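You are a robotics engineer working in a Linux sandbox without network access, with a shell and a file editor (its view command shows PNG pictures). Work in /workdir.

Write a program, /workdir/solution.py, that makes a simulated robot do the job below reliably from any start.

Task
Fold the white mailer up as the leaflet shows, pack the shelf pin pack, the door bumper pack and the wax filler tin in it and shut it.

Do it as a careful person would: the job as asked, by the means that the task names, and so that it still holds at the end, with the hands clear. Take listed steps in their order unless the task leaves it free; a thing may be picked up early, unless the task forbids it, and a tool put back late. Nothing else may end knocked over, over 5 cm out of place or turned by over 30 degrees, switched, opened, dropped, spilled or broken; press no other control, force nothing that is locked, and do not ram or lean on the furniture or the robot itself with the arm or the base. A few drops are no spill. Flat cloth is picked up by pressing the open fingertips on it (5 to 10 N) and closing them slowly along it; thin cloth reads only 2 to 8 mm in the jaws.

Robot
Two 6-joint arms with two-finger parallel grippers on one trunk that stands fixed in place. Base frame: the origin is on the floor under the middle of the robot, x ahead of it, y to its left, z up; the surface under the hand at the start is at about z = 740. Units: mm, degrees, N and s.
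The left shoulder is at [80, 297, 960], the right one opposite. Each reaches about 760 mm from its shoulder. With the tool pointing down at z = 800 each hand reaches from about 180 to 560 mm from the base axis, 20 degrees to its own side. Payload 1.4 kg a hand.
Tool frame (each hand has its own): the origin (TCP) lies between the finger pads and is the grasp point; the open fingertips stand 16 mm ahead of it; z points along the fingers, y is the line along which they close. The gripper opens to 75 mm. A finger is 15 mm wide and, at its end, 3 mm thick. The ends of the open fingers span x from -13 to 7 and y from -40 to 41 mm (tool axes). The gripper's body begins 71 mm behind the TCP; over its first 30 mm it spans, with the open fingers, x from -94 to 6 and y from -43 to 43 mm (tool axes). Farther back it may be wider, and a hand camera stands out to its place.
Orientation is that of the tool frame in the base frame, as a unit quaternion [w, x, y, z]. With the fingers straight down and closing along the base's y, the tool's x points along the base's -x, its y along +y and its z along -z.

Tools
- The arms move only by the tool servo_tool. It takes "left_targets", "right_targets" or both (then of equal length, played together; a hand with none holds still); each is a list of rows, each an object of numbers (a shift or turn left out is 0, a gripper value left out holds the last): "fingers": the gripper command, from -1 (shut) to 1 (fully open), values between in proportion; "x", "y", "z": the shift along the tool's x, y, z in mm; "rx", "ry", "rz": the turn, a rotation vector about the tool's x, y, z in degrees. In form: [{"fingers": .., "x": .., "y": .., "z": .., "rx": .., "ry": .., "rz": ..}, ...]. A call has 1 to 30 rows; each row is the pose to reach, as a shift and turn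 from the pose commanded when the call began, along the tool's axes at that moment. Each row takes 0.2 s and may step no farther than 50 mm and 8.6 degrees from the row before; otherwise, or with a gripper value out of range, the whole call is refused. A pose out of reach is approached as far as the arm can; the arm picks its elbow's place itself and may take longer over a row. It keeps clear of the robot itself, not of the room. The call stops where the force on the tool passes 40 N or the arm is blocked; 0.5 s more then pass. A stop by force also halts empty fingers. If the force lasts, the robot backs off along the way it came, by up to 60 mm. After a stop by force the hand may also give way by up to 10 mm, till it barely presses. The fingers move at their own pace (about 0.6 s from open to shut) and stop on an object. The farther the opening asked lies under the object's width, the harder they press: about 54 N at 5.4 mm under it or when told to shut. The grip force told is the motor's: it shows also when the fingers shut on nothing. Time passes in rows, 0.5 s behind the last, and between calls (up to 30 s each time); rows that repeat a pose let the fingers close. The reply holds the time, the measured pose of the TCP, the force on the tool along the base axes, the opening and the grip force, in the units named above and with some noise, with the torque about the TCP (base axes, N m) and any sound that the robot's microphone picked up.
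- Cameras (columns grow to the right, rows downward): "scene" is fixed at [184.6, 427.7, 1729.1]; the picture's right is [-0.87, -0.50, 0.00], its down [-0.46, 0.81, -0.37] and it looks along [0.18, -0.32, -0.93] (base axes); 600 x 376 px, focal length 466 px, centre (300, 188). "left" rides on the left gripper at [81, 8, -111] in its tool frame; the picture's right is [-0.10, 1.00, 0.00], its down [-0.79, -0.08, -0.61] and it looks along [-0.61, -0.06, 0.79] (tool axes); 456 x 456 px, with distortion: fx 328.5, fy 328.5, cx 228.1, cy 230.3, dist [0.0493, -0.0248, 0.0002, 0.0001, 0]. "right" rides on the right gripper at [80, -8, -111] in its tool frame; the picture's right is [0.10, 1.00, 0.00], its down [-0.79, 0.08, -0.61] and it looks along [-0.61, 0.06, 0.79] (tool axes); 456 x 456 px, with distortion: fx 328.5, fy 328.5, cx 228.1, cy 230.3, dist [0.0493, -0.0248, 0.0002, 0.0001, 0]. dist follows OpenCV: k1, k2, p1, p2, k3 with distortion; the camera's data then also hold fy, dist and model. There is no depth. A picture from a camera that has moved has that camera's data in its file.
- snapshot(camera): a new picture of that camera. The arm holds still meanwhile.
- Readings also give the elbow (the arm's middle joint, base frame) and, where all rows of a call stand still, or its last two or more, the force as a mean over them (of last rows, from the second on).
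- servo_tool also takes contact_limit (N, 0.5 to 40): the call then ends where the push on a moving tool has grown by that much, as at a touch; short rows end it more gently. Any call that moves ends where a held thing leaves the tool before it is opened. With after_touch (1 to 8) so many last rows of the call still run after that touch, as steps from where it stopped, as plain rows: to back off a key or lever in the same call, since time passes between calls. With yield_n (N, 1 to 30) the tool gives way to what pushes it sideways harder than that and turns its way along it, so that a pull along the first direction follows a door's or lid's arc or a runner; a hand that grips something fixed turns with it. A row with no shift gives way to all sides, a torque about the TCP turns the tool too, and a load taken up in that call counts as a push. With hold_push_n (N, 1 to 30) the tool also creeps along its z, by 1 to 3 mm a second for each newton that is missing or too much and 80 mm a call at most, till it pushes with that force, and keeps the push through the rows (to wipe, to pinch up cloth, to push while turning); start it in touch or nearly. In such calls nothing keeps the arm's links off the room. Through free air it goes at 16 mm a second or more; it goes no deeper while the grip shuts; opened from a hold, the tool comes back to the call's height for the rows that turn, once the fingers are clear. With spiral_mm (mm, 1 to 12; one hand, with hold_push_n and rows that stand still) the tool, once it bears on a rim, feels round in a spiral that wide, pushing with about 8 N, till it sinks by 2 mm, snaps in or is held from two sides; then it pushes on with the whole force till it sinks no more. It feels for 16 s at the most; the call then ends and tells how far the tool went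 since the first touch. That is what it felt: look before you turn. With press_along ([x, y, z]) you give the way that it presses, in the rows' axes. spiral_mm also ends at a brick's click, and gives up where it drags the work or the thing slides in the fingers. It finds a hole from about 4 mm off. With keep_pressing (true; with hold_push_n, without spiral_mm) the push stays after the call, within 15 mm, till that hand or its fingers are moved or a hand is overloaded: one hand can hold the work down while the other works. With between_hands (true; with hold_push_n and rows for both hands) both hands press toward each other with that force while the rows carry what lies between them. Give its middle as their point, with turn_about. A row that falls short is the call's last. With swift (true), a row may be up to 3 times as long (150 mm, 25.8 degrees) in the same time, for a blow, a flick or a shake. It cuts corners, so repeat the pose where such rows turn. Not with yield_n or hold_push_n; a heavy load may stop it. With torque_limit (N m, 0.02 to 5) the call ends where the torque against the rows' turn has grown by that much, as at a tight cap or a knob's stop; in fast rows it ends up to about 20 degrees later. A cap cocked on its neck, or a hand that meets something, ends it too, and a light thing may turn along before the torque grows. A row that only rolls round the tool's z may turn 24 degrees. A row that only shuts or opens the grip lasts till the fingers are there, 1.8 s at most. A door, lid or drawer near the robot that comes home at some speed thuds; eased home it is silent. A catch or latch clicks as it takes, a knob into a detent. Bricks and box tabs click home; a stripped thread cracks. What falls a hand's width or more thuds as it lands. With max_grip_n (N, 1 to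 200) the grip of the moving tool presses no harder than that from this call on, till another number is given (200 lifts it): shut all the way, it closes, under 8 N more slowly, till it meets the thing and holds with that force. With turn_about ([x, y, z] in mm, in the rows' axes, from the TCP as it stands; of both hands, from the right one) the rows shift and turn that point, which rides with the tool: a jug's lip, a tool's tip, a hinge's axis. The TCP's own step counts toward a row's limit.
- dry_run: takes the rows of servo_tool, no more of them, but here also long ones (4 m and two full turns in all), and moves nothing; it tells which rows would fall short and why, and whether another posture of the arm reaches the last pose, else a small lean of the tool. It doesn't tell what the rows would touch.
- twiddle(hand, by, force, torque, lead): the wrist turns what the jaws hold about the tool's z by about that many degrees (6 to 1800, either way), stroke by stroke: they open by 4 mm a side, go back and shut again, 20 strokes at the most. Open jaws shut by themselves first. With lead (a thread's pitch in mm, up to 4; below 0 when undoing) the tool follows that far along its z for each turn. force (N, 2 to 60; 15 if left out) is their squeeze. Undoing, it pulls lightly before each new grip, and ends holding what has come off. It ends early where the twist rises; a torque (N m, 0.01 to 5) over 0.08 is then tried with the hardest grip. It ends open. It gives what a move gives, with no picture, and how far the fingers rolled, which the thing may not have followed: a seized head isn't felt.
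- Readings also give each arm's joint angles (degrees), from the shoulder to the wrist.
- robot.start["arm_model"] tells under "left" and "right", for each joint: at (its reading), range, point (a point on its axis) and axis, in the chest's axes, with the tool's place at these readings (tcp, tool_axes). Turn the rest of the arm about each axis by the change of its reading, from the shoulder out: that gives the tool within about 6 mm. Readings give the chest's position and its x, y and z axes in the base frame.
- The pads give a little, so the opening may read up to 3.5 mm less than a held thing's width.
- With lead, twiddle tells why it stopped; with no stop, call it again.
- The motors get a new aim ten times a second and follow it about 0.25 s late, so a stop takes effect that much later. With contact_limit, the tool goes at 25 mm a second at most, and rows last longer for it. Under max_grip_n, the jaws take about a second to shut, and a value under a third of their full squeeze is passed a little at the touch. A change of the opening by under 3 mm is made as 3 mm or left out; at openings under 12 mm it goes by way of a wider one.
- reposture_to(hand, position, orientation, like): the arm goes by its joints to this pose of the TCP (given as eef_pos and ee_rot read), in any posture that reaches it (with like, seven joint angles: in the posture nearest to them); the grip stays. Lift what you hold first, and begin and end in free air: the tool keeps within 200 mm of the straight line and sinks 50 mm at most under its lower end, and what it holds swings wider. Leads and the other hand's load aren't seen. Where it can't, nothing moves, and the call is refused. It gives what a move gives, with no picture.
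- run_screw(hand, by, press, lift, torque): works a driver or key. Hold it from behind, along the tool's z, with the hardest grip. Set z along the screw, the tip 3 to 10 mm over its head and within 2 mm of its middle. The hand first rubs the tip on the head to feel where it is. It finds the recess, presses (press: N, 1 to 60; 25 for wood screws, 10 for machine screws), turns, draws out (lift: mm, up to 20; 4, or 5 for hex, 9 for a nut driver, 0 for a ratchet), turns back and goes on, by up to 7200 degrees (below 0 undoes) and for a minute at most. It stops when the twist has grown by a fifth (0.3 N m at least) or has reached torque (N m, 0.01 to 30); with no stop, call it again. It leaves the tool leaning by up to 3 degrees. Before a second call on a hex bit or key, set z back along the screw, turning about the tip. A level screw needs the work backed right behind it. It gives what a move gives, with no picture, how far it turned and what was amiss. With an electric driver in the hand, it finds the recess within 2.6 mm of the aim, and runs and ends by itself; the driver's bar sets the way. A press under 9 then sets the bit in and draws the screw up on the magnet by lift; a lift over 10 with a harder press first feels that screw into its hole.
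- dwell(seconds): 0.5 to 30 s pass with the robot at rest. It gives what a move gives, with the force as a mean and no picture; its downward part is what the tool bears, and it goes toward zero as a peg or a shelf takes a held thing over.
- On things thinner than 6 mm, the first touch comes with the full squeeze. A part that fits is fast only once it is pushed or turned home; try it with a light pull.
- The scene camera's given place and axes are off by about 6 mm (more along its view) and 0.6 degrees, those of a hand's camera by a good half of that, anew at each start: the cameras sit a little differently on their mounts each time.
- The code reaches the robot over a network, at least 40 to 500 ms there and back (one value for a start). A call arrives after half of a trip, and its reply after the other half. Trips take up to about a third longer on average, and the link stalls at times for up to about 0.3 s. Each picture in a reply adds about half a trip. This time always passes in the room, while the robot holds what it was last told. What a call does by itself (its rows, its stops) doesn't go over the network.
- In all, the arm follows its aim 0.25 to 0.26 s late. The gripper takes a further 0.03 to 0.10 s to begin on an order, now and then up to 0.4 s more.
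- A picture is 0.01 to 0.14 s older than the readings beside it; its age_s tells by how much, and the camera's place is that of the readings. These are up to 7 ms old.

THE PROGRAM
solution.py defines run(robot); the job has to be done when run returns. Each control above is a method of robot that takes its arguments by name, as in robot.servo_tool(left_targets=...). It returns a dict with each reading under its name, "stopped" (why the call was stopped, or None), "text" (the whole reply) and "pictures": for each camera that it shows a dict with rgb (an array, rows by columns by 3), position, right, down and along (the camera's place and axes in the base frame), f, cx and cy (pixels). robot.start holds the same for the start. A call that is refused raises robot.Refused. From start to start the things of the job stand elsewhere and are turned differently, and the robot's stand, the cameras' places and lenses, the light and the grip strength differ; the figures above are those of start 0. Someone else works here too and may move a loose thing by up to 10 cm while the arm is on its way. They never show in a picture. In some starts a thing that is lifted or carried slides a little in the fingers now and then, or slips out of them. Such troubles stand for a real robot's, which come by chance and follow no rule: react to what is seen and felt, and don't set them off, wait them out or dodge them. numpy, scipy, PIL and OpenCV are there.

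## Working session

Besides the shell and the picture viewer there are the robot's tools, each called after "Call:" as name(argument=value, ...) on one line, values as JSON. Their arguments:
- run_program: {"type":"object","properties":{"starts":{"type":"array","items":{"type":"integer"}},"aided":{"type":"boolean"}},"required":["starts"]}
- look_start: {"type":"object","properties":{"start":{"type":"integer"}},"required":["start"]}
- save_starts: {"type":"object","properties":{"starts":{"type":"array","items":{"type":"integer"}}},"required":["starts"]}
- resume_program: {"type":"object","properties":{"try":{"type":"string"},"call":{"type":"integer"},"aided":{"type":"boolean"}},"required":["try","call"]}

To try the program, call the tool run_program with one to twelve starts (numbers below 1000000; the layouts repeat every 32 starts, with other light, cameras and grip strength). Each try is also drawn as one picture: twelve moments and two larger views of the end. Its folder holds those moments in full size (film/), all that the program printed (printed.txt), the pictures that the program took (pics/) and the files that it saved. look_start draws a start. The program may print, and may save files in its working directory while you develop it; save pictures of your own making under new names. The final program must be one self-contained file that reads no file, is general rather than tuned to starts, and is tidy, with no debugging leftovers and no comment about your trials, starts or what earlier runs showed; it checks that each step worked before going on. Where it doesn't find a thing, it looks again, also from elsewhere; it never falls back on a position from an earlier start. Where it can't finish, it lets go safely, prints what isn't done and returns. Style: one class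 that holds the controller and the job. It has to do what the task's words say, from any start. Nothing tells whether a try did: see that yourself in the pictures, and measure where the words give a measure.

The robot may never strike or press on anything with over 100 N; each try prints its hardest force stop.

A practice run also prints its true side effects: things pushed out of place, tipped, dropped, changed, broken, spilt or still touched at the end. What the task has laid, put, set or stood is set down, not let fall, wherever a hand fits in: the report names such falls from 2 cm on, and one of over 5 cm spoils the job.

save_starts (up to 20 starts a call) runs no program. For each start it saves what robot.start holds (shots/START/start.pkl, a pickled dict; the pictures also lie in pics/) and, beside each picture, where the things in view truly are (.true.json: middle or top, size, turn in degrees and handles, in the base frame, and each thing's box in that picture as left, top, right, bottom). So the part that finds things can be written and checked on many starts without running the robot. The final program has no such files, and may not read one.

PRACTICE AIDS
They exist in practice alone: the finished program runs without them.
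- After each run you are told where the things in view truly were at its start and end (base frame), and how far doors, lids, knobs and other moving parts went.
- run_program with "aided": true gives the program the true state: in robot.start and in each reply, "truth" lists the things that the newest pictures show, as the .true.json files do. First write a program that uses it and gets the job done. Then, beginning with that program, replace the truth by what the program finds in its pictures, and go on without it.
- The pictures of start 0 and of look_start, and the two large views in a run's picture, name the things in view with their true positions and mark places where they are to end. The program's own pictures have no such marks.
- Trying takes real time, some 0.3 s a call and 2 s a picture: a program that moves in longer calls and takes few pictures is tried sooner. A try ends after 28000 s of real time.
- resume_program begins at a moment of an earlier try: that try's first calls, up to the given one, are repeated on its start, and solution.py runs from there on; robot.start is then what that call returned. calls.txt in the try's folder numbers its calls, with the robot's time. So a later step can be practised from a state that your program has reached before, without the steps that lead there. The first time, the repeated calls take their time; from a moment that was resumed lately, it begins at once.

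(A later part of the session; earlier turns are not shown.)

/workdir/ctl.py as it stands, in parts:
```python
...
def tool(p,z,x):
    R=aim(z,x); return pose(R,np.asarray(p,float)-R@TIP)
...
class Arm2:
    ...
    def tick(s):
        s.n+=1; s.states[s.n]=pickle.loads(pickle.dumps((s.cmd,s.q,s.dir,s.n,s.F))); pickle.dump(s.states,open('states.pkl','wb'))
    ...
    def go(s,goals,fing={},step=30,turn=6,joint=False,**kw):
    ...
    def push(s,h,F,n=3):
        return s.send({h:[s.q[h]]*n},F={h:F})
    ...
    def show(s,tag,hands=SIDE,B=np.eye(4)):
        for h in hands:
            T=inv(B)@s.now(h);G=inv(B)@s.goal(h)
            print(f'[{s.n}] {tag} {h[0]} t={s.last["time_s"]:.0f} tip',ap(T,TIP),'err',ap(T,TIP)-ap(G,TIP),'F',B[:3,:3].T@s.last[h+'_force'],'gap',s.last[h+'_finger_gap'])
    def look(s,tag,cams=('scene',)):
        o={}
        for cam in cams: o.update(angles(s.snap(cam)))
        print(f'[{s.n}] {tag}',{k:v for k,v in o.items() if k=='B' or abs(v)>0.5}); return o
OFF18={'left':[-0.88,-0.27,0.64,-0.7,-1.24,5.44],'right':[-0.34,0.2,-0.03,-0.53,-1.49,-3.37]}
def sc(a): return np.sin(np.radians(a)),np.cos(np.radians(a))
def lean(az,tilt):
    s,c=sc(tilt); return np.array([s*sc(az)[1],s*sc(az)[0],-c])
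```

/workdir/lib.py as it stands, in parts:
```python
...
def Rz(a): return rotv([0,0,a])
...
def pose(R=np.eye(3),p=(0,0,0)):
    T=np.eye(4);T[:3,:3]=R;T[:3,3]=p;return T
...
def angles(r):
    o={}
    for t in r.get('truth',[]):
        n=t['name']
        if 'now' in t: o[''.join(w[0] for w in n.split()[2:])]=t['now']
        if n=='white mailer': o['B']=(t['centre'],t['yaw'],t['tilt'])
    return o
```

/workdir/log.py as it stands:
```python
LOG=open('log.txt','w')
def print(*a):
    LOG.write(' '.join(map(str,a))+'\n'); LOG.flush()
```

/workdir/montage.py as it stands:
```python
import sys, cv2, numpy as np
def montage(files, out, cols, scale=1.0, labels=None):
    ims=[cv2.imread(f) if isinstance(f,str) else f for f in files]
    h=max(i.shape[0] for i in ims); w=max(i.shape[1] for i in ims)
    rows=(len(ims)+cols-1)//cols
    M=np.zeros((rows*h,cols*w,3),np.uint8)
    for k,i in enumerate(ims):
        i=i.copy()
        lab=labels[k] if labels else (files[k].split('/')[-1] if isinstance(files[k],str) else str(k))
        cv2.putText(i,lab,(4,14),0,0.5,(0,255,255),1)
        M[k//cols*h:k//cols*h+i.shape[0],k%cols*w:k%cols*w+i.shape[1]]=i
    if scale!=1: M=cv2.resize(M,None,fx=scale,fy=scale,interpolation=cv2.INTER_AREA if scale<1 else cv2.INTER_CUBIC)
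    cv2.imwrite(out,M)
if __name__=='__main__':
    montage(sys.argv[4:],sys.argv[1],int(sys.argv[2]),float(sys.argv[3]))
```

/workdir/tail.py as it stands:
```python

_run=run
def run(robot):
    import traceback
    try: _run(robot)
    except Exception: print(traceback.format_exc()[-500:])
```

```bash
cd /workdir; ls; ls ex runs
```

```text
__pycache__
b.sh
chk.py
ctl.py
ex
k.pkl
kin.py
last.sh
lib.py
log.py
log.txt
mk.sh
montage.py
pics
runs
shots
solution.py
start0
t1.py
t2.py
t3.py
t4.py
t5.py
t6.py
t7.py
t8.py
tail.py
v
vis0.py
ex:
e1.py
e2.py
e3.py
e4.py
e5.py
e6.py
e7.py

runs:
003_start0
004_start18
005_start18
006_start18
007_start18
008_start18
009_start18
010_start18
```

```bash
cd /workdir; cat lib.py; cat ctl.py; cat ex/e7.py; cat b.sh last.sh
```

```text
import numpy as np, cv2, time, pickle
from scipy.spatial.transform import Rotation as Rot
np.set_printoptions(precision=1,suppress=True,linewidth=200)
def rotv(v): return Rot.from_rotvec(np.radians(np.asarray(v,float))).as_matrix()
def vecr(R): return np.degrees(Rot.from_matrix(R).as_rotvec())
def Rz(a): return rotv([0,0,a])
def Ry(a): return rotv([0,a,0])
def Rx(a): return rotv([a,0,0])
def unit(v):
    v=np.asarray(v,float); return v/np.linalg.norm(v)
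def pose(R=np.eye(3),p=(0,0,0)):
    T=np.eye(4);T[:3,:3]=R;T[:3,3]=p;return T
def inv(T): return pose(T[:3,:3].T,-T[:3,:3].T@T[:3,3])
def ap(T,p): return np.asarray(p,float)@T[:3,:3].T+T[:3,3]
def quatR(q): return Rot.from_quat([q[1],q[2],q[3],q[0]]).as_matrix()
def Rquat(R):
    q=Rot.from_matrix(R).as_quat(); return [float(q[3]),float(q[0]),float(q[1]),float(q[2])]
DOWN=np.diag([-1.,1,-1])
def aim(z,x):
    z=unit(z); x=np.asarray(x,float); x=unit(x-z*(x@z)); return np.c_[x,np.cross(z,x),z]
def lerp(A,B,t):
    return pose(A[:3,:3]@rotv(t*vecr(A[:3,:3].T@B[:3,:3])),A[:3,3]*(1-t)+B[:3,3]*t)
SIDE={'left':1,'right':-1}
LIM=np.array([[-148,173],[-88,118],[2,175],[-88,88],[2,178],[-118,118]],float)
def ik(h,T):
    """joint angles (6), reach slack mm"""
    s=SIDE[h]; R=T[:3,:3]
    W=T[:3,3]-R@[44,0,166.3]-[60,300*s,960]
    az=np.degrees(np.arctan2(W[1],W[0])); L=Rz(-az)@R; r=np.hypot(W[0],W[1])-20
    z=L[:,2]
    yaw=np.degrees(np.arcsin(np.clip(z[1],-1,1))); th=np.degrees(np.arctan2(-z[0],-z[2]))
    M=(Ry(th)@Rx(yaw)).T@L@DOWN
    roll=np.degrees(np.arctan2(M[1,0],M[0,0]))
    a=r+74*np.sin(np.radians(th)); b=W[2]+74*np.cos(np.radians(th)); D=np.hypot(a,b)
    l1,l2=264,np.hypot(245,60)
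    c=np.clip((l1*l1+D*D-l2*l2)/(2*l1*D),-1,1); e=np.clip((D*D-l1*l1-l2*l2)/(2*l1*l2),-1,1)
    q2=np.degrees(np.arctan2(a,b)-np.arccos(c)); q4=np.degrees(np.arccos(e)+np.arctan2(60,245))
    q5=th-q2-q4+180
    return np.array([-s*az,q2,q4,q5,90+s*yaw,s*roll]), l1+l2-D
def margin(h,T):
    q,sl=ik(h,T); return min((q-LIM[:,0]).min(),(LIM[:,1]-q).min(),sl/2)
def fk(h,q,frames=False):
    s=SIDE[h]
    A=pose(Rz(-s*q[0]),[60,300*s,960]); B=A@pose(Ry(q[1]),[20,0,0]); C=B@pose(Ry(q[2]-90),[0,0,264])
    D=C@pose(Ry(q[3]-90),[245,0,60]); E=D@pose(Rx(s*(q[4]-90)),[0,0,-74]); F=E@pose(Rz(s*q[5])@DOWN)
    G=F@pose(p=[44,0,166.3])
    return [A,B,C,D,E,F,G] if frames else G
def q6(r,h): 
    q=r[h+'_joint angles']; return np.array([q[0],q[1],q[3],q[4],q[5],q[6]])
def read(r,h): return pose(quatR(r[h+'_ee_rot']),r[h+'_eef_pos'])
class Ctl:
    def __init__(s,robot):
        s.r=robot; s.last=robot.start
        s.cmd={h:read(robot.start,h) for h in SIDE}
        s.n=0
    def T(s,h): return read(s.last,h)
    def rows(s,h,Ts,fs):
        out=[]
        for T,f in zip(Ts,fs):
            D=inv(s.cmd[h])@T; v=vecr(D[:3,:3])
            d=dict(zip(['x','y','z','rx','ry','rz'],map(float,np.r_[D[:3,3],v])))
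            if f is not None: d['fingers']=float(f)
            out.append(d)
        return out
    def play(s,paths,fing={},**kw):
        n=len(next(iter(paths.values())))
        for i in range(0,n,30):
            a={}
            for h,P in paths.items():
                f=fing.get(h); f=f[i:i+30] if isinstance(f,list) else [f]*30
                a[h+'_targets']=s.rows(h,P[i:i+30],f)
            s.last=s.r.servo_tool(**a,**kw); s.n+=1
            for h,P in paths.items(): s.cmd[h]=P[i:i+30][-1]
            if s.last['stopped']:
                print('STOP',s.n,s.last['stopped'])
                for h in paths: s.cmd[h]=s.T(h)
                break
        return s.last
    def go(s,goals,fing={},step=40,turn=8,**kw):
        """goals: hand -> pose or list of poses (equal length)"""
        goals={h:(g if isinstance(g,list) else [g]) for h,g in goals.items()}
        paths={h:[] for h in goals}; cur=dict(s.cmd)
        for k in range(len(next(iter(goals.values())))):
            n=1
            for h,G in goals.items():
                D=inv(cur[h])@G[k]
                n=max(n,int(np.ceil(np.linalg.norm(D[:3,3])/step)),int(np.ceil(np.linalg.norm(vecr(D[:3,:3]))/turn)))
            for h,G in goals.items():
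                paths[h]+=[lerp(cur[h],G[k],(i+1)/n) for i in range(n)]; cur[h]=G[k]
        return s.play(paths,fing,**kw)
    def show(s,tag,hands=SIDE):
        for h in hands:
            T=s.T(h);C=s.cmd[h]
            print(f'[{s.n}] {tag} {h[0]} t={s.last["time_s"]:.1f} p',T[:3,3],'err',T[:3,3]-C[:3,3],vecr(T[:3,:3]@C[:3,:3].T),'F',s.last[h+'_force'],'gap',s.last[h+'_finger_gap'],s.last[h+'_grip_force'])
    def snap(s,cam):
        r=s.r.snapshot(camera=cam); s.n+=1; return r
def angles(r):
    o={}
    for t in r.get('truth',[]):
        n=t['name']
        if 'now' in t: o[''.join(w[0] for w in n.split()[2:])]=t['now']
        if n=='white mailer': o['B']=(t['centre'],t['yaw'],t['tilt'])
    return o
BAND=np.array([.38,.9,.7,.5,.28,.42])
TIP=np.array([2.5,0,16])
def tool(p,z,x):
    R=aim(z,x); return pose(R,np.asarray(p,float)-R@TIP)
KP=np.array([80,80,80,10,10,10.])
def jac(h,q):
    F=fk(h,q,True); s=SIDE[h]; p=ap(F[6],TIP)
    ax=[-s*F[0][:3,2],F[1][:3,1],F[2][:3,1],F[3][:3,1],s*F[4][:3,0],-s*F[5][:3,2]]
    return np.array([np.cross(a,p-f[:3,3]) for a,f in zip(ax,F)]).T/1000
class Arm2:
    def __init__(s,robot,off,state=None):
        s.r=robot; s.last=robot.start; s.off={h:np.array(o) for h,o in off.items()}; s.n=0
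        s.cmd={h:read(robot.start,h) for h in SIDE}
        s.q={h:s.qnow(h) for h in SIDE}
        s.dir={h:np.zeros(6) for h in SIDE}
        s.states={}; s.F={h:np.zeros(3) for h in SIDE}
        if state: s.cmd,s.q,s.dir,s.n,s.F=state
    def qnow(s,h): return ik(h,read(s.last,h))[0]+s.off[h]
    def now(s,h): return fk(h,s.qnow(h))
    def goal(s,h): return fk(h,s.q[h])
    def tick(s):
        s.n+=1; s.states[s.n]=pickle.loads(pickle.dumps((s.cmd,s.q,s.dir,s.n,s.F))); pickle.dump(s.states,open('states.pkl','wb'))
    def send(s,Q,fing={},ff=1.0,F={},**kw):
        C={}
        for h,qs in Q.items():
            C[h]=[]; F0=s.F[h]; F1=np.array(F.get(h,F0),float)
            for i,q in enumerate(qs):
                s.F[h]=F0+(F1-F0)*min(1,(i+1)/min(3,len(qs)))
                s.dir[h]=np.clip(s.dir[h]+(q-s.q[h])/0.2,-1,1); s.q[h]=q
                qc=q-s.off[h]+BAND*s.dir[h]*ff+np.degrees(jac(h,q).T@s.F[h]/KP)
                if (qc<LIM[:,0]+.5).any() or (qc>LIM[:,1]-.5).any(): raise Exception(f'limit {h} {qc}')
                C[h].append(fk(h,qc))
        n=len(C[h])
        for i in range(0,n,30):
            a={}
            for h,P in C.items():
                f=fing.get(h); f=f[i:i+30] if isinstance(f,list) else [f]*30
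                rows=[]
                for T,g in zip(P[i:i+30],f):
                    D=inv(s.cmd[h])@T
                    rows.append(dict(zip(['x','y','z','rx','ry','rz'],map(float,np.r_[D[:3,3],vecr(D[:3,:3])]))))
                    if g is not None: rows[-1]['fingers']=float(g)
                a[h+'_targets']=rows
            s.last=s.r.servo_tool(**a,**kw)
            for h,P in C.items(): s.cmd[h]=P[i:i+30][-1]
            odd={k:v for k,v in s.last.items() if 'hand' in k or 'sound' in k or 'heard' in k or 'micro' in k}
            if odd: print('!!',s.n+1,odd)
            if s.last['stopped'] or any('reach' in k for k in odd):
                print('STOP',s.n+1,s.last['stopped'])
                for h in C: s.cmd[h]=read(s.last,h); s.q[h]=s.qnow(h); s.dir[h]*=0
                s.tick(); raise Exception('stopped')
            s.tick()
        return s.last
    def go(s,goals,fing={},step=30,turn=6,joint=False,**kw):
        goals={h:(g if isinstance(g,list) else [g]) for h,g in goals.items()}
        Q={h:[] for h in goals}; cur={h:s.goal(h) for h in goals}
        for k in range(len(next(iter(goals.values())))):
            n=1
            for h,G in goals.items():
                if ik(h,G[k])[1]<3: raise Exception(f'reach {h} {G[k][:3,3]}')
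                if joint:
                    a,b=ik(h,cur[h])[0],ik(h,G[k])[0]; P=[fk(h,a+(b-a)*t/8) for t in range(9)]
                else: P=[lerp(cur[h],G[k],t/8) for t in range(9)]
                for A,B in zip(P[:-1],P[1:]):
                    D=inv(A)@B; n=max(n,int(np.ceil(8*np.linalg.norm(D[:3,3])/step-1e-6)),int(np.ceil(8*np.linalg.norm(vecr(D[:3,:3]))/turn-1e-6)))
            for h,G in goals.items():
                a,b=ik(h,cur[h])[0],ik(h,G[k])[0]
                Q[h]+=[a+(b-a)*(i+1)/n if joint else ik(h,lerp(cur[h],G[k],(i+1)/n))[0] for i in range(n)]; cur[h]=G[k]
        return s.send(Q,fing,**kw)
    def push(s,h,F,n=3):
        return s.send({h:[s.q[h]]*n},F={h:F})
    def jshow(s,h):
        q=ik(h,read(s.last,h))[0]; J=jac(h,q)
        print('   jerr',np.round(ik(h,s.cmd[h])[0]-q,2).tolist(),'F',s.last[h+'_force'],'M',s.last[h+'_torque'],'q',q.round(1).tolist())
    def tipnow(s,h): return ap(s.now(h),TIP)
    def touch(s,h,T,depth=2.5):
        # T: pose with the tip at the expected surface; returns height error of the surface
        s.go({h:pose(p=[0,0,8])@T},step=15)
        for d in (depth,2*depth,3*depth):
            s.go({h:pose(p=[0,0,-d])@T},step=3); e=s.tipnow(h)[2]-ap(s.goal(h),TIP)[2]
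            print('   touch',d,e.round(1),s.last[h+'_force'])
            if e>1.8: break
        return e-d
    def snap(s,cam):
        r=s.r.snapshot(camera=cam); s.tick(); return r
    def show(s,tag,hands=SIDE,B=np.eye(4)):
        for h in hands:
            T=inv(B)@s.now(h);G=inv(B)@s.goal(h)
            print(f'[{s.n}] {tag} {h[0]} t={s.last["time_s"]:.0f} tip',ap(T,TIP),'err',ap(T,TIP)-ap(G,TIP),'F',B[:3,:3].T@s.last[h+'_force'],'gap',s.last[h+'_finger_gap'])
    def look(s,tag,cams=('scene',)):
        o={}
        for cam in cams: o.update(angles(s.snap(cam)))
        print(f'[{s.n}] {tag}',{k:v for k,v in o.items() if k=='B' or abs(v)>0.5}); return o
OFF18={'left':[-0.88,-0.27,0.64,-0.7,-1.24,5.44],'right':[-0.34,0.2,-0.03,-0.53,-1.49,-3.37]}
def sc(a): return np.sin(np.radians(a)),np.cos(np.radians(a))
def lean(az,tilt):
    s,c=sc(tilt); return np.array([s*sc(az)[1],s*sc(az)[0],-c])
def run(robot):
    c=Arm2(robot,OFF18); B=pose(Rz(-90),[444.6,116.3,740]); K=[]
    hold=lambda z: B@tool([0,10,z],lean(150,38),[.8,-.5,0])
    fin=lambda y,z,t=25: B@tool([-60,y,z],lean(90,t),[-1,0,0])
    c.go({'right':hold(40),'left':fin(-160,60)},{'right':-1,'left':-1},joint=True); c.show('over',B=B)
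    c.go({'right':hold(4)},step=10); c.push('right',[0,0,-8]); c.show('hold',['right'],B)
    B=pose(p=[-40,0,0])@B
    c.go({'right':hold(4),'left':fin(-145,30)},step=5); c.show('drag',['right'],B); o=c.look('drag',['right'])
    if 'B' in o: B=pose(Rz(o['B'][1]),[o['B'][0][0]+.5,o['B'][0][1],740])
    c.go({'left':[fin(-145,-15),fin(-122,-15)]},step=6); c.show('under',['left'],B); c.look('under',['left'])
    def arc(a,r): 
        s,k=sc(a); return fin(-61.5-r*k,r*s)
    c.go({'left':[arc(a,54) for a in range(-12,21,4)]}); c.show('20',['left'],B); c.look('20',['left'])
    c.go({'left':[arc(a,54) for a in range(25,61,5)]}); c.show('60',['left'],B); c.look('60',['left'])
    c.go({'left':[arc(a,54) for a in range(55,4,-5)]}); c.show('back',['left'],B); o=c.look('back',['left'])
    if o['fw']<5: return
    for top in (85,105,125,150):
        c.go({'left':[arc(a,54) for a in range(10,top+1,5)]}); c.show(top,['left'],B); c.look(top,['left'])
        c.go({'left':[arc(a,54) for a in range(top,9,-5)]}); c.show('back',['left'],B); c.look('back',['left'])
    robot.dwell(seconds=15); c.tick(); c.look('later',['left','scene'])
#!/bin/bash
# b.sh start exp : build and check
cd /workdir; ./mk.sh lib.py log.py ctl.py ex/$2.py; python3 chk.py $1 2>&1 | tail -4; cat tail.py >> solution.py
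#!/bin/bash
# usage: last.sh [cols] [scale] [glob]
cd /workdir; d=$(ls -d runs/* | sort | tail -1); echo $d; cut -c1-260 $d/log.txt
rm -f v/a.png; f=$(ls $d/pics/${3:-*}.png | grep -v '/000_'); [ -n "$f" ] && python3 montage.py v/a.png ${1:-5} ${2:-0.7} $f
```

```bash
cd /workdir; sed -i 's/lean(90,t),\[-1,0,0\])/lean(60,t),[-1,0,0])/' ex/e7.py; ./b.sh 18 e7; ls shots/18 shots/18/pics; cat shots/18/pics/000_scene.true.json | head -c 5000
```

```text
ok calls 32 time 63 margin 11.1
shots/18:
pics
start.pkl

shots/18/pics:
000_left.json
000_left.png
000_left.true.json
000_right.json
000_right.png
000_right.true.json
000_scene.json
000_scene.png
000_scene.true.json
{"time_s": 0.0, "things": [{"name": "white mailer", "centre": [444.0, 116.0, 741.0], "size": [186.0, 123.0, 3.0], "yaw": -90.0, "tilt": 0, "foot_top_z": [740.0, 743.0], "box": [237, 191, 298, 273]}, {"name": "shelf pin pack", "centre": [561.0, -162.0, 749.0], "size": [45.0, 70.0, 18.0], "yaw": 156.0, "tilt": 0, "foot_top_z": [740.0, 758.0], "box": [284, 115, 314, 141]}, {"name": "white mailer inside", "top": [448.0, 116.0, 743.0], "size": [142.0, 96.0], "yaw": -90.0}, {"name": "door bumper pack", "centre": [611.0, -77.0, 748.0], "size": [42.0, 60.0, 17.0], "yaw": -87.0, "tilt": 0, "foot_top_z": [740.0, 757.0], "box": [254, 130, 280, 154]}, {"name": "wax filler tin", "centre": [370.0, -177.0, 749.0], "size": [48.0, 48.0, 18.0], "yaw": -148.0, "tilt": 0, "foot_top_z": [740.0, 758.0], "box": [351, 150, 367, 168]}, {"name": "white mailer front wall", "centre": [351.0, 116.0, 741.0], "moves": "turns", "axis": [0.01, 1.0, 0.0], "pivot": [383.0, 116.0, 741.0], "now": 0.0, "shut_open": [90.0, 0.0], "box": [277, 242, 313, 286]}, {"name": "white mailer left front ear", "centre": [352.0, 234.0, 741.0], "handles": [[357.0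, 256.0, 741.0]], "moves": "turns", "axis": [1.0, -0.01, 0.0], "pivot": [350.0, 206.0, 741.0], "now": -0.0, "shut_open": [90.0, 0.0], "box": [266, 273, 297, 301]}, {"name": "white mailer right front ear", "centre": [351.0, -1.0, 741.0], "handles": [[355.0, -23.0, 741.0]], "moves": "turns", "axis": [-1.0, 0.01, 0.0], "pivot": [349.0, 26.0, 741.0], "now": -0.0, "shut_open": [90.0, 0.0], "box": [336, 204, 342, 219]}, {"name": "white mailer right inner wall", "centre": [443.0, -81.0, 741.0], "handles": [[443.0, -106.0, 741.0]], "moves": "turns", "axis": [-1.0, 0.01, 0.0], "pivot": [443.0, -49.0, 741.0], "now": 0.0, "shut_open": [90.0, 0.0], "box": [298, 154, 342, 193]}, {"name": "white mailer right wall top", "centre": [443.0, -46.0, 741.0], "moves": "turns", "axis": [-1.0, 0.01, 0.0], "pivot": [443.0, -43.0, 741.0], "now": 0.0, "shut_open": [90.0, 0.0]}, {"name": "white mailer right outer wall", "centre": [444.0, -10.0, 741.0], "moves": "turns", "axis": [-1.0, 0.01, 0.0], "pivot": [444.0, 22.0, 741.0], "now": 0.0, "shut_open": [90.0, 0.0]}, {"name": "white mailer left outer wall", "centre": [445.0, 242.0, 741.0], "moves": "turns", "axis": [1.0, -0.01, 0.0], "pivot": [445.0, 209.0, 741.0], "now": 0.0, "shut_open": [90.0, 0.0], "box": [222, 247, 276, 295]}, {"name": "white mailer left wall top", "centre": [445.0, 278.0, 741.0], "moves": "turns", "axis": [1.0, -0.01, 0.0], "pivot": [445.0, 274.0, 741.0], "now": 0.0, "shut_open": [90.0, 0.0], "box": [222, 268, 260, 296]}, {"name": "black liner", "centre": [500.0, -235.0, 747.0], "size": [215.0, 15.0, 14.0], "yaw": 0.0, "tilt": 0, "foot_top_z": [740.0, 754.0], "box": [298, 99, 346, 130]}, {"name": "white mailer left inner wall", "centre": [446.0, 313.0, 741.0], "handles": [[446.0, 337.0, 741.0]], "moves": "turns", "axis": [1.0,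 -0.01, 0.0], "pivot": [445.0, 281.0, 741.0], "now": 0.0, "shut_open": [90.0, 0.0], "box": [208, 270, 259, 317]}, {"name": "white mailer back wall", "centre": [539.0, 115.0, 741.0], "moves": "turns", "axis": [-0.01, -1.0, 0.0], "pivot": [506.0, 115.0, 741.0], "now": -0.0, "shut_open": [90.0, 0.0], "box": [218, 179, 277, 246]}]}
```

View /workdir/start0/pics/000_scene.png

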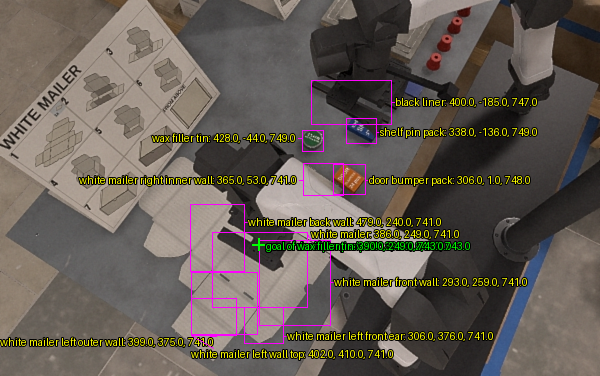

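Call:
run_program(starts=[18], aided=true)

```text
start 18: the program ran to its end; ended at 26 s after 13 calls; force stops 0; side effects: wj mailer is still touched; wj mailer front is still touched; picture: runs/011_start18/film.png
truly, at the start (base frame, mm): white mailer middle [444.0, 116.0, 741.0], turned -90.0 degrees; shelf pin pack middle [561.0, -162.0, 749.0], turned 156.0 degrees; white mailer inside top [448.0, 116.0, 743.0], turned -90.0 degrees; door bumper pack middle [611.0, -77.0, 748.0], turned -87.0 degrees; wax filler tin middle [370.0, -177.0, 749.0], turned -148.0 degrees; white mailer front wall middle [351.0, 116.0, 741.0], turned to 0.0 degrees (shut 90.0, open 0.0); white mailer left front ear middle [352.0, 234.0, 741.0], turned to -0.0 degrees (shut 90.0, open 0.0); white mailer right front ear middle [351.0, -1.0, 741.0], turned to -0.0 degrees (shut 90.0, open 0.0); white mailer right inner wall middle [443.0, -81.0, 741.0], turned to 0.0 degrees (shut 90.0, open 0.0); white mailer right wall top middle [443.0, -46.0, 741.0], turned to 0.0 degrees (shut 90.0, open 0.0); white mailer right outer wall middle [444.0, -10.0, 741.0], turned to 0.0 degrees (shut 90.0, open 0.0); white mailer left outer wall middle [445.0, 242.0, 741.0], turned to 0.0 degrees (shut 90.0, open 0.0); white mailer left wall top middle [445.0, 278.0, 741.0], turned to 0.0 degrees (shut 90.0, open 0.0); black liner middle [500.0, -235.0, 747.0], turned 0.0 degrees; white mailer left inner wall middle [446.0, 313.0, 741.0], turned to 0.0 degrees (shut 90.0, open 0.0); white mailer back wall middle [539.0, 115.0, 741.0], turned to -0.0 degrees (shut 90.0, open 0.0)
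truly, at the end (base frame, mm): white mailer middle [425.0, 111.0, 741.0], turned -90.0 degrees; shelf pin pack middle [561.0, -162.0, 749.0], turned 156.0 degrees; white mailer inside top [429.0, 111.0, 743.0], turned -90.0 degrees; door bumper pack middle [611.0, -77.0, 748.0], turned -87.0 degrees; wax filler tin middle [370.0, -177.0, 749.0], turned -148.0 degrees; white mailer left front ear middle [333.0, 229.0, 742.0], turned to 0.0 degrees (shut 90.0, open 0.0); white mailer front wall middle [332.0, 112.0, 741.0], turned to -0.0 degrees (shut 90.0, open 0.0); white mailer back wall middle [520.0, 111.0, 741.0], turned to -0.0 degrees (shut 90.0, open 0.0); white mailer right outer wall middle [425.0, -15.0, 742.0], turned to 0.0 degrees (shut 90.0, open 0.0); white mailer left outer wall middle [426.0, 237.0, 742.0], turned to 0.0 degrees (shut 90.0, open 0.0); white mailer right front ear middle [332.0, -6.0, 742.0], turned to 0.0 degrees (shut 90.0, open 0.0); white mailer right back ear middle [517.0, -7.0, 742.0], turned to 0.0 degrees (shut 90.0, open 0.0); white mailer right wall top middle [424.0, -51.0, 742.0], turned to -0.0 degrees (shut 90.0, open 0.0); white mailer left back ear middle [519.0, 228.0, 742.0], turned to 0.0 degrees (shut 90.0, open 0.0); white mailer left wall top middle [426.0, 273.0, 742.0], turned to -0.0 degrees (shut 90.0, open 0.0); white mailer left inner wall middle [426.0, 308.0, 742.0], turned to -0.0 degrees (shut 90.0, open 0.0)
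truly, parts that move: white mailer front wall turns from 90 (shut) to 0 (open) degrees: 0 at the start, 0 to 0.8 on the way, -0 at the end; white mailer left front ear turns from 90 (shut) to 0 (open) degrees: -0 at the start, -0 to -0 on the way, 0 at the end; white mailer right front ear turns from 90 (shut) to 0 (open) degrees: -0 at the start, -0 to -0 on the way, 0 at the end; white mailer right inner wall turns from 90 (shut) to 0 (open) degrees: 0 at the start, 0 to 0 on the way, 0 at the end; white mailer right wall top turns from 90 (shut) to 0 (open) degrees: 0 at the start, 0 to 0 on the way, -0 at the end; white mailer right outer wall turns from 90 (shut) to 0 (open) degrees: 0 at the start, 0 to 0 on the way, 0 at the end; white mailer left outer wall turns from 90 (shut) to 0 (open) degrees: 0 at the start, 0 to 0 on the way, 0 at the end; white mailer left wall top turns from 90 (shut) to 0 (open) degrees: 0 at the start, 0 to 0 on the way, -0 at the end
```

```bash
cd /workdir; ./last.sh 3 1.0
```

```text
runs/011_start18
[1] over l t=4 tip [ -59.  -160.3   62. ] err [ 1.  -0.3  2. ] F [ 1.4  2.1 -0.3] gap 0.0
[1] over r t=4 tip [-0.3 10.2 39.8] err [-0.3  0.2 -0.2] F [ 3.6 -2.9  0. ] gap 0.0
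[3] hold r t=8 tip [0.2 8.3 2.6] err [ 0.2 -1.7 -1.4] F [-0.9  0.7  9.2] gap 0.0
[4] drag r t=10 tip [ 5.4 24.9  3.9] err [ 5.4 14.9 -0.1] F [-1.1  3.4  6.2] gap 0.0
[5] drag {'B': ([426.0, 111.0, 741.0], -90.0, 0)}
[6] under l t=14 tip [ -62.8 -127.5  -18.7] err [-2.8 -5.5 -3.7] F [-0.8 -3.7  2.5] gap 0.0
[7] under {'B': ([426.0, 111.0, 741.0], -90.0, 0)}
[8] 20 l t=18 tip [ -54.7 -111.1   20.9] err [5.3 1.1 2.5] F [ 0.   0.3 -2. ] gap 0.0
[9] 20 {'B': ([426.0, 111.0, 741.0], -90.0, 0), 'fw': 0.8}
[10] 60 l t=21 tip [-60.6 -85.8  48.7] err [-0.6  2.7  2. ] F [-0.  -1.2 -0.9] gap 0.0
[11] 60 {'B': ([426.0, 111.0, 741.0], -90.0, 0), 'fw': 0.8}
[12] back l t=25 tip [ -61.2 -119.4    2.7] err [-1.2 -4.1 -2. ] F [ 0.2 -1.4  6.7] gap 0.0
[13] back {'B': ([425.0, 111.0, 741.0], -90.0, 0)}
```

View /workdir/v/a.png

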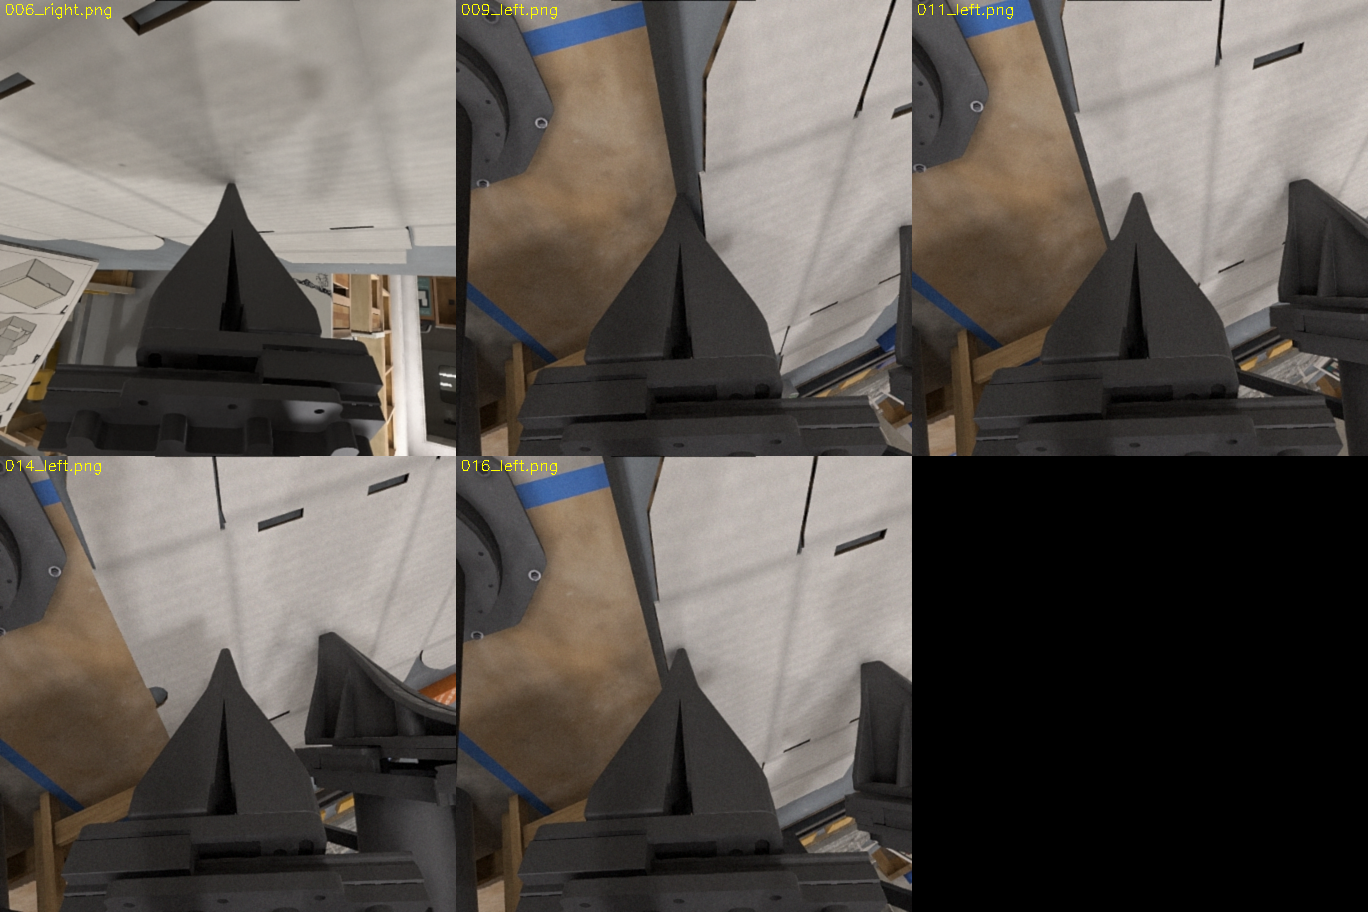

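```bash
cd /workdir; cat > ex/e8.py <<'E'
def run(robot):
    c=Arm2(robot,OFF18); B=pose(Rz(-90),[444.6,116.3,740]); K=[]
    hold=lambda z: B@tool([0,10,z],lean(150,38),[.8,-.5,0])
    fin=lambda y,z,t=25: B@tool([-60,y,z],lean(60,t),[-1,0,0])
    tr=lambda: print('    T',{k:v for k,v in angles(c.last).items() if k=='B' or abs(v)>.3})
    c.go({'right':hold(40),'left':fin(-160,60)},{'right':-1,'left':-1},joint=True); c.show('over',B=B)
    c.go({'right':hold(4)},step=10); c.push('right',[0,0,-8]); c.show('hold',['right'],B); c.look('h',['left'])
    B=pose(p=[-20,0,0])@B; L=fin(-160,30)
    for i in range(3):
        B=pose(p=[-14,0,0])@B
        c.go({'right':hold(4),'left':L},step=5); c.show('drag',['right'],B); tr()
    c.go({'right':pose(p=[8,0,0])@hold(4)},step=5)
    o=c.look('drag',['left'])
    if 'B' in o: B=pose(Rz(o['B'][1]),[o['B'][0][0]+.5,o['B'][0][1],740])
    c.go({'left':[fin(-145,30),fin(-145,-17),fin(-120,-17)]},step=6); c.show('under',['left'],B); c.look('under',['left'])
    def arc(a,r): 
        s,k=sc(a); return fin(-61.5-r*k,r*s)
    c.go({'left':[arc(a,54) for a in range(-12,21,4)]}); c.show('20',['left'],B); tr(); c.look('20',['left'])
    c.go({'left':[arc(a,54) for a in range(25,61,5)]}); c.show('60',['left'],B); tr(); c.look('60',['left'])
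    c.go({'left':[arc(a,54) for a in range(55,-6,-5)]}); c.show('back',['left'],B); tr(); o=c.look('back',['left'])
    if o['fw']<2: return
    for top in (85,105,125,150):
        c.go({'left':[arc(a,54) for a in range(0,top+1,5)]}); c.show(top,['left'],B); c.look(top,['left'])
        c.go({'left':[arc(a,54) for a in range(top,-1,-5)]}); c.show('back',['left'],B); c.look('back',['left'])
    robot.dwell(seconds=15); c.tick(); c.look('later',['left','scene'])
E
./b.sh 18 e8
```

```text
ok calls 38 time 73 margin 7.8
```

Call:
run_program(starts=[18], aided=true)

```text
start 18: the program ran to its end; ended at 32 s after 17 calls; force stops 0; side effects: wj mailer is still touched; wj mailer front is still touched; picture: runs/012_start18/film.png
truly, at the start (base frame, mm): white mailer middle [444.0, 116.0, 741.0], turned -90.0 degrees; shelf pin pack middle [561.0, -162.0, 749.0], turned 156.0 degrees; white mailer inside top [448.0, 116.0, 743.0], turned -90.0 degrees; door bumper pack middle [611.0, -77.0, 748.0], turned -87.0 degrees; wax filler tin middle [370.0, -177.0, 749.0], turned -148.0 degrees; white mailer front wall middle [351.0, 116.0, 741.0], turned to 0.0 degrees (shut 90.0, open 0.0); white mailer left front ear middle [352.0, 234.0, 741.0], turned to -0.0 degrees (shut 90.0, open 0.0); white mailer right front ear middle [351.0, -1.0, 741.0], turned to -0.0 degrees (shut 90.0, open 0.0); white mailer right inner wall middle [443.0, -81.0, 741.0], turned to 0.0 degrees (shut 90.0, open 0.0); white mailer right wall top middle [443.0, -46.0, 741.0], turned to 0.0 degrees (shut 90.0, open 0.0); white mailer right outer wall middle [444.0, -10.0, 741.0], turned to 0.0 degrees (shut 90.0, open 0.0); white mailer left outer wall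 middle [445.0, 242.0, 741.0], turned to 0.0 degrees (shut 90.0, open 0.0); white mailer left wall top middle [445.0, 278.0, 741.0], turned to 0.0 degrees (shut 90.0, open 0.0); black liner middle [500.0, -235.0, 747.0], turned 0.0 degrees; white mailer left inner wall middle [446.0, 313.0, 741.0], turned to 0.0 degrees (shut 90.0, open 0.0); white mailer back wall middle [539.0, 115.0, 741.0], turned to -0.0 degrees (shut 90.0, open 0.0)
truly, at the end (base frame, mm): white mailer middle [411.0, 110.0, 742.0], turned -91.0 degrees; shelf pin pack middle [561.0, -162.0, 749.0], turned 156.0 degrees; white mailer inside top [415.0, 110.0, 743.0], turned -91.0 degrees; door bumper pack middle [611.0, -77.0, 748.0], turned -87.0 degrees; wax filler tin middle [370.0, -177.0, 749.0], turned -148.0 degrees; white mailer left front ear middle [319.0, 229.0, 742.0], turned to 0.7 degrees (shut 90.0, open 0.0); white mailer front wall middle [317.0, 111.0, 741.0], turned to -0.1 degrees (shut 90.0, open 0.0); white mailer back wall middle [505.0, 109.0, 742.0], turned to 0.0 degrees (shut 90.0, open 0.0); white mailer right outer wall middle [409.0, -16.0, 742.0], turned to 0.0 degrees (shut 90.0, open 0.0); white mailer left outer wall middle [412.0, 236.0, 742.0], turned to 0.0 degrees (shut 90.0, open 0.0); white mailer right front ear middle [317.0, -6.0, 742.0], turned to 0.0 degrees (shut 90.0, open 0.0); white mailer right back ear middle [502.0, -8.0, 742.0], turned to 0.0 degrees (shut 90.0, open 0.0); white mailer right wall top middle [409.0, -51.0, 742.0], turned to -0.0 degrees (shut 90.0, open 0.0); white mailer left wall top middle [412.0, 272.0, 742.0], turned to 0.0 degrees (shut 90.0, open 0.0); white mailer left back ear middle [504.0, 227.0, 742.0], turned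 to 0.0 degrees (shut 90.0, open 0.0); white mailer left inner wall middle [413.0, 308.0, 742.0], turned to -0.0 degrees (shut 90.0, open 0.0)
truly, parts that move: white mailer front wall turns from 90 (shut) to 0 (open) degrees: 0 at the start, -0.1 to 0.4 on the way, -0.1 at the end; white mailer left front ear turns from 90 (shut) to 0 (open) degrees: -0 at the start, -0 to 0.7 on the way, 0.7 at the end; white mailer right front ear turns from 90 (shut) to 0 (open) degrees: -0 at the start, -0 to -0 on the way, 0 at the end; white mailer right inner wall turns from 90 (shut) to 0 (open) degrees: 0 at the start, 0 to 0 on the way, -0 at the end; white mailer right wall top turns from 90 (shut) to 0 (open) degrees: 0 at the start, 0 to 0 on the way, -0 at the end; white mailer right outer wall turns from 90 (shut) to 0 (open) degrees: 0 at the start, 0 to 0 on the way, 0 at the end; white mailer left outer wall turns from 90 (shut) to 0 (open) degrees: 0 at the start, 0 to 0 on the way, 0 at the end; white mailer left wall top turns from 90 (shut) to 0 (open) degrees: 0 at the start, 0 to 0 on the way, 0 at the end
```

```bash
cd /workdir; ./last.sh 5 0.6
```

```text
runs/012_start18
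[1] over l t=4 tip [ -59.  -160.3   62. ] err [ 1.  -0.3  2. ] F [ 1.4  2.1 -0.3] gap 0.0
[1] over r t=4 tip [-0.3 10.2 39.8] err [-0.3  0.2 -0.2] F [ 3.6 -2.9  0. ] gap 0.0
[3] hold r t=8 tip [0.2 8.3 2.6] err [ 0.2 -1.7 -1.4] F [-0.9  0.7  9.2] gap 0.0
[4] h {'B': ([444.0, 116.0, 741.0], -90.0, 0)}
[5] drag r t=11 tip [ 4.9 23.7  3.8] err [ 4.9 13.7 -0.2] F [-1.8  4.4  4.1] gap 0.0
    T {'B': ([431.0, 112.0, 741.0], -90.0, 0)}
[6] drag r t=12 tip [ 6.5 24.6  3.9] err [ 6.5 14.6 -0.1] F [-0.3  2.6  6.4] gap 0.0
    T {'B': ([420.0, 111.0, 741.0], -90.0, 0)}
[7] drag r t=14 tip [ 7.3 26.   3.5] err [ 7.3 16.  -0.5] F [-0.3  3.9  4.3] gap 0.0
    T {'B': ([410.0, 110.0, 741.0], -90.0, 0)}
[9] drag {'B': ([410.0, 110.0, 741.0], -90.0, 0)}
[10] under l t=20 tip [ -61.2 -123.2  -19.4] err [-1.2 -3.2 -2.4] F [-0.5 -2.5  1.3] gap 0.0
[11] under {'B': ([410.0, 110.0, 741.0], -90.0, 0)}
[12] 20 l t=24 tip [ -57.3 -110.8   20.9] err [2.7 1.4 2.4] F [ 0.3 -0.  -1.8] gap 0.0
    T {'B': ([410.0, 110.0, 741.0], -91.0, 0), 'fw': 0.4}
[13] 20 {'B': ([410.0, 110.0, 741.0], -91.0, 0)}
[14] 60 l t=27 tip [-60.2 -85.6  49.3] err [-0.2  2.9  2.6] F [-0.7 -2.1  0.4] gap 0.0
    T {'B': ([410.0, 110.0, 741.0], -91.0, 0), 'fw': 0.4}
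[15] 60 {'B': ([410.0, 110.0, 741.0], -91.0, 0)}
[16] back l t=31 tip [ -61.8 -117.6    1.8] err [-1.8 -2.3  6.5] F [ -0.7 -10.7  25.9] gap 0.0
    T {'B': ([410.0, 110.0, 742.0], -91.0, 0), 'lfe': 0.6}
[17] back {'B': ([411.0, 110.0, 742.0], -91.0, 0), 'lfe': 0.7}
```

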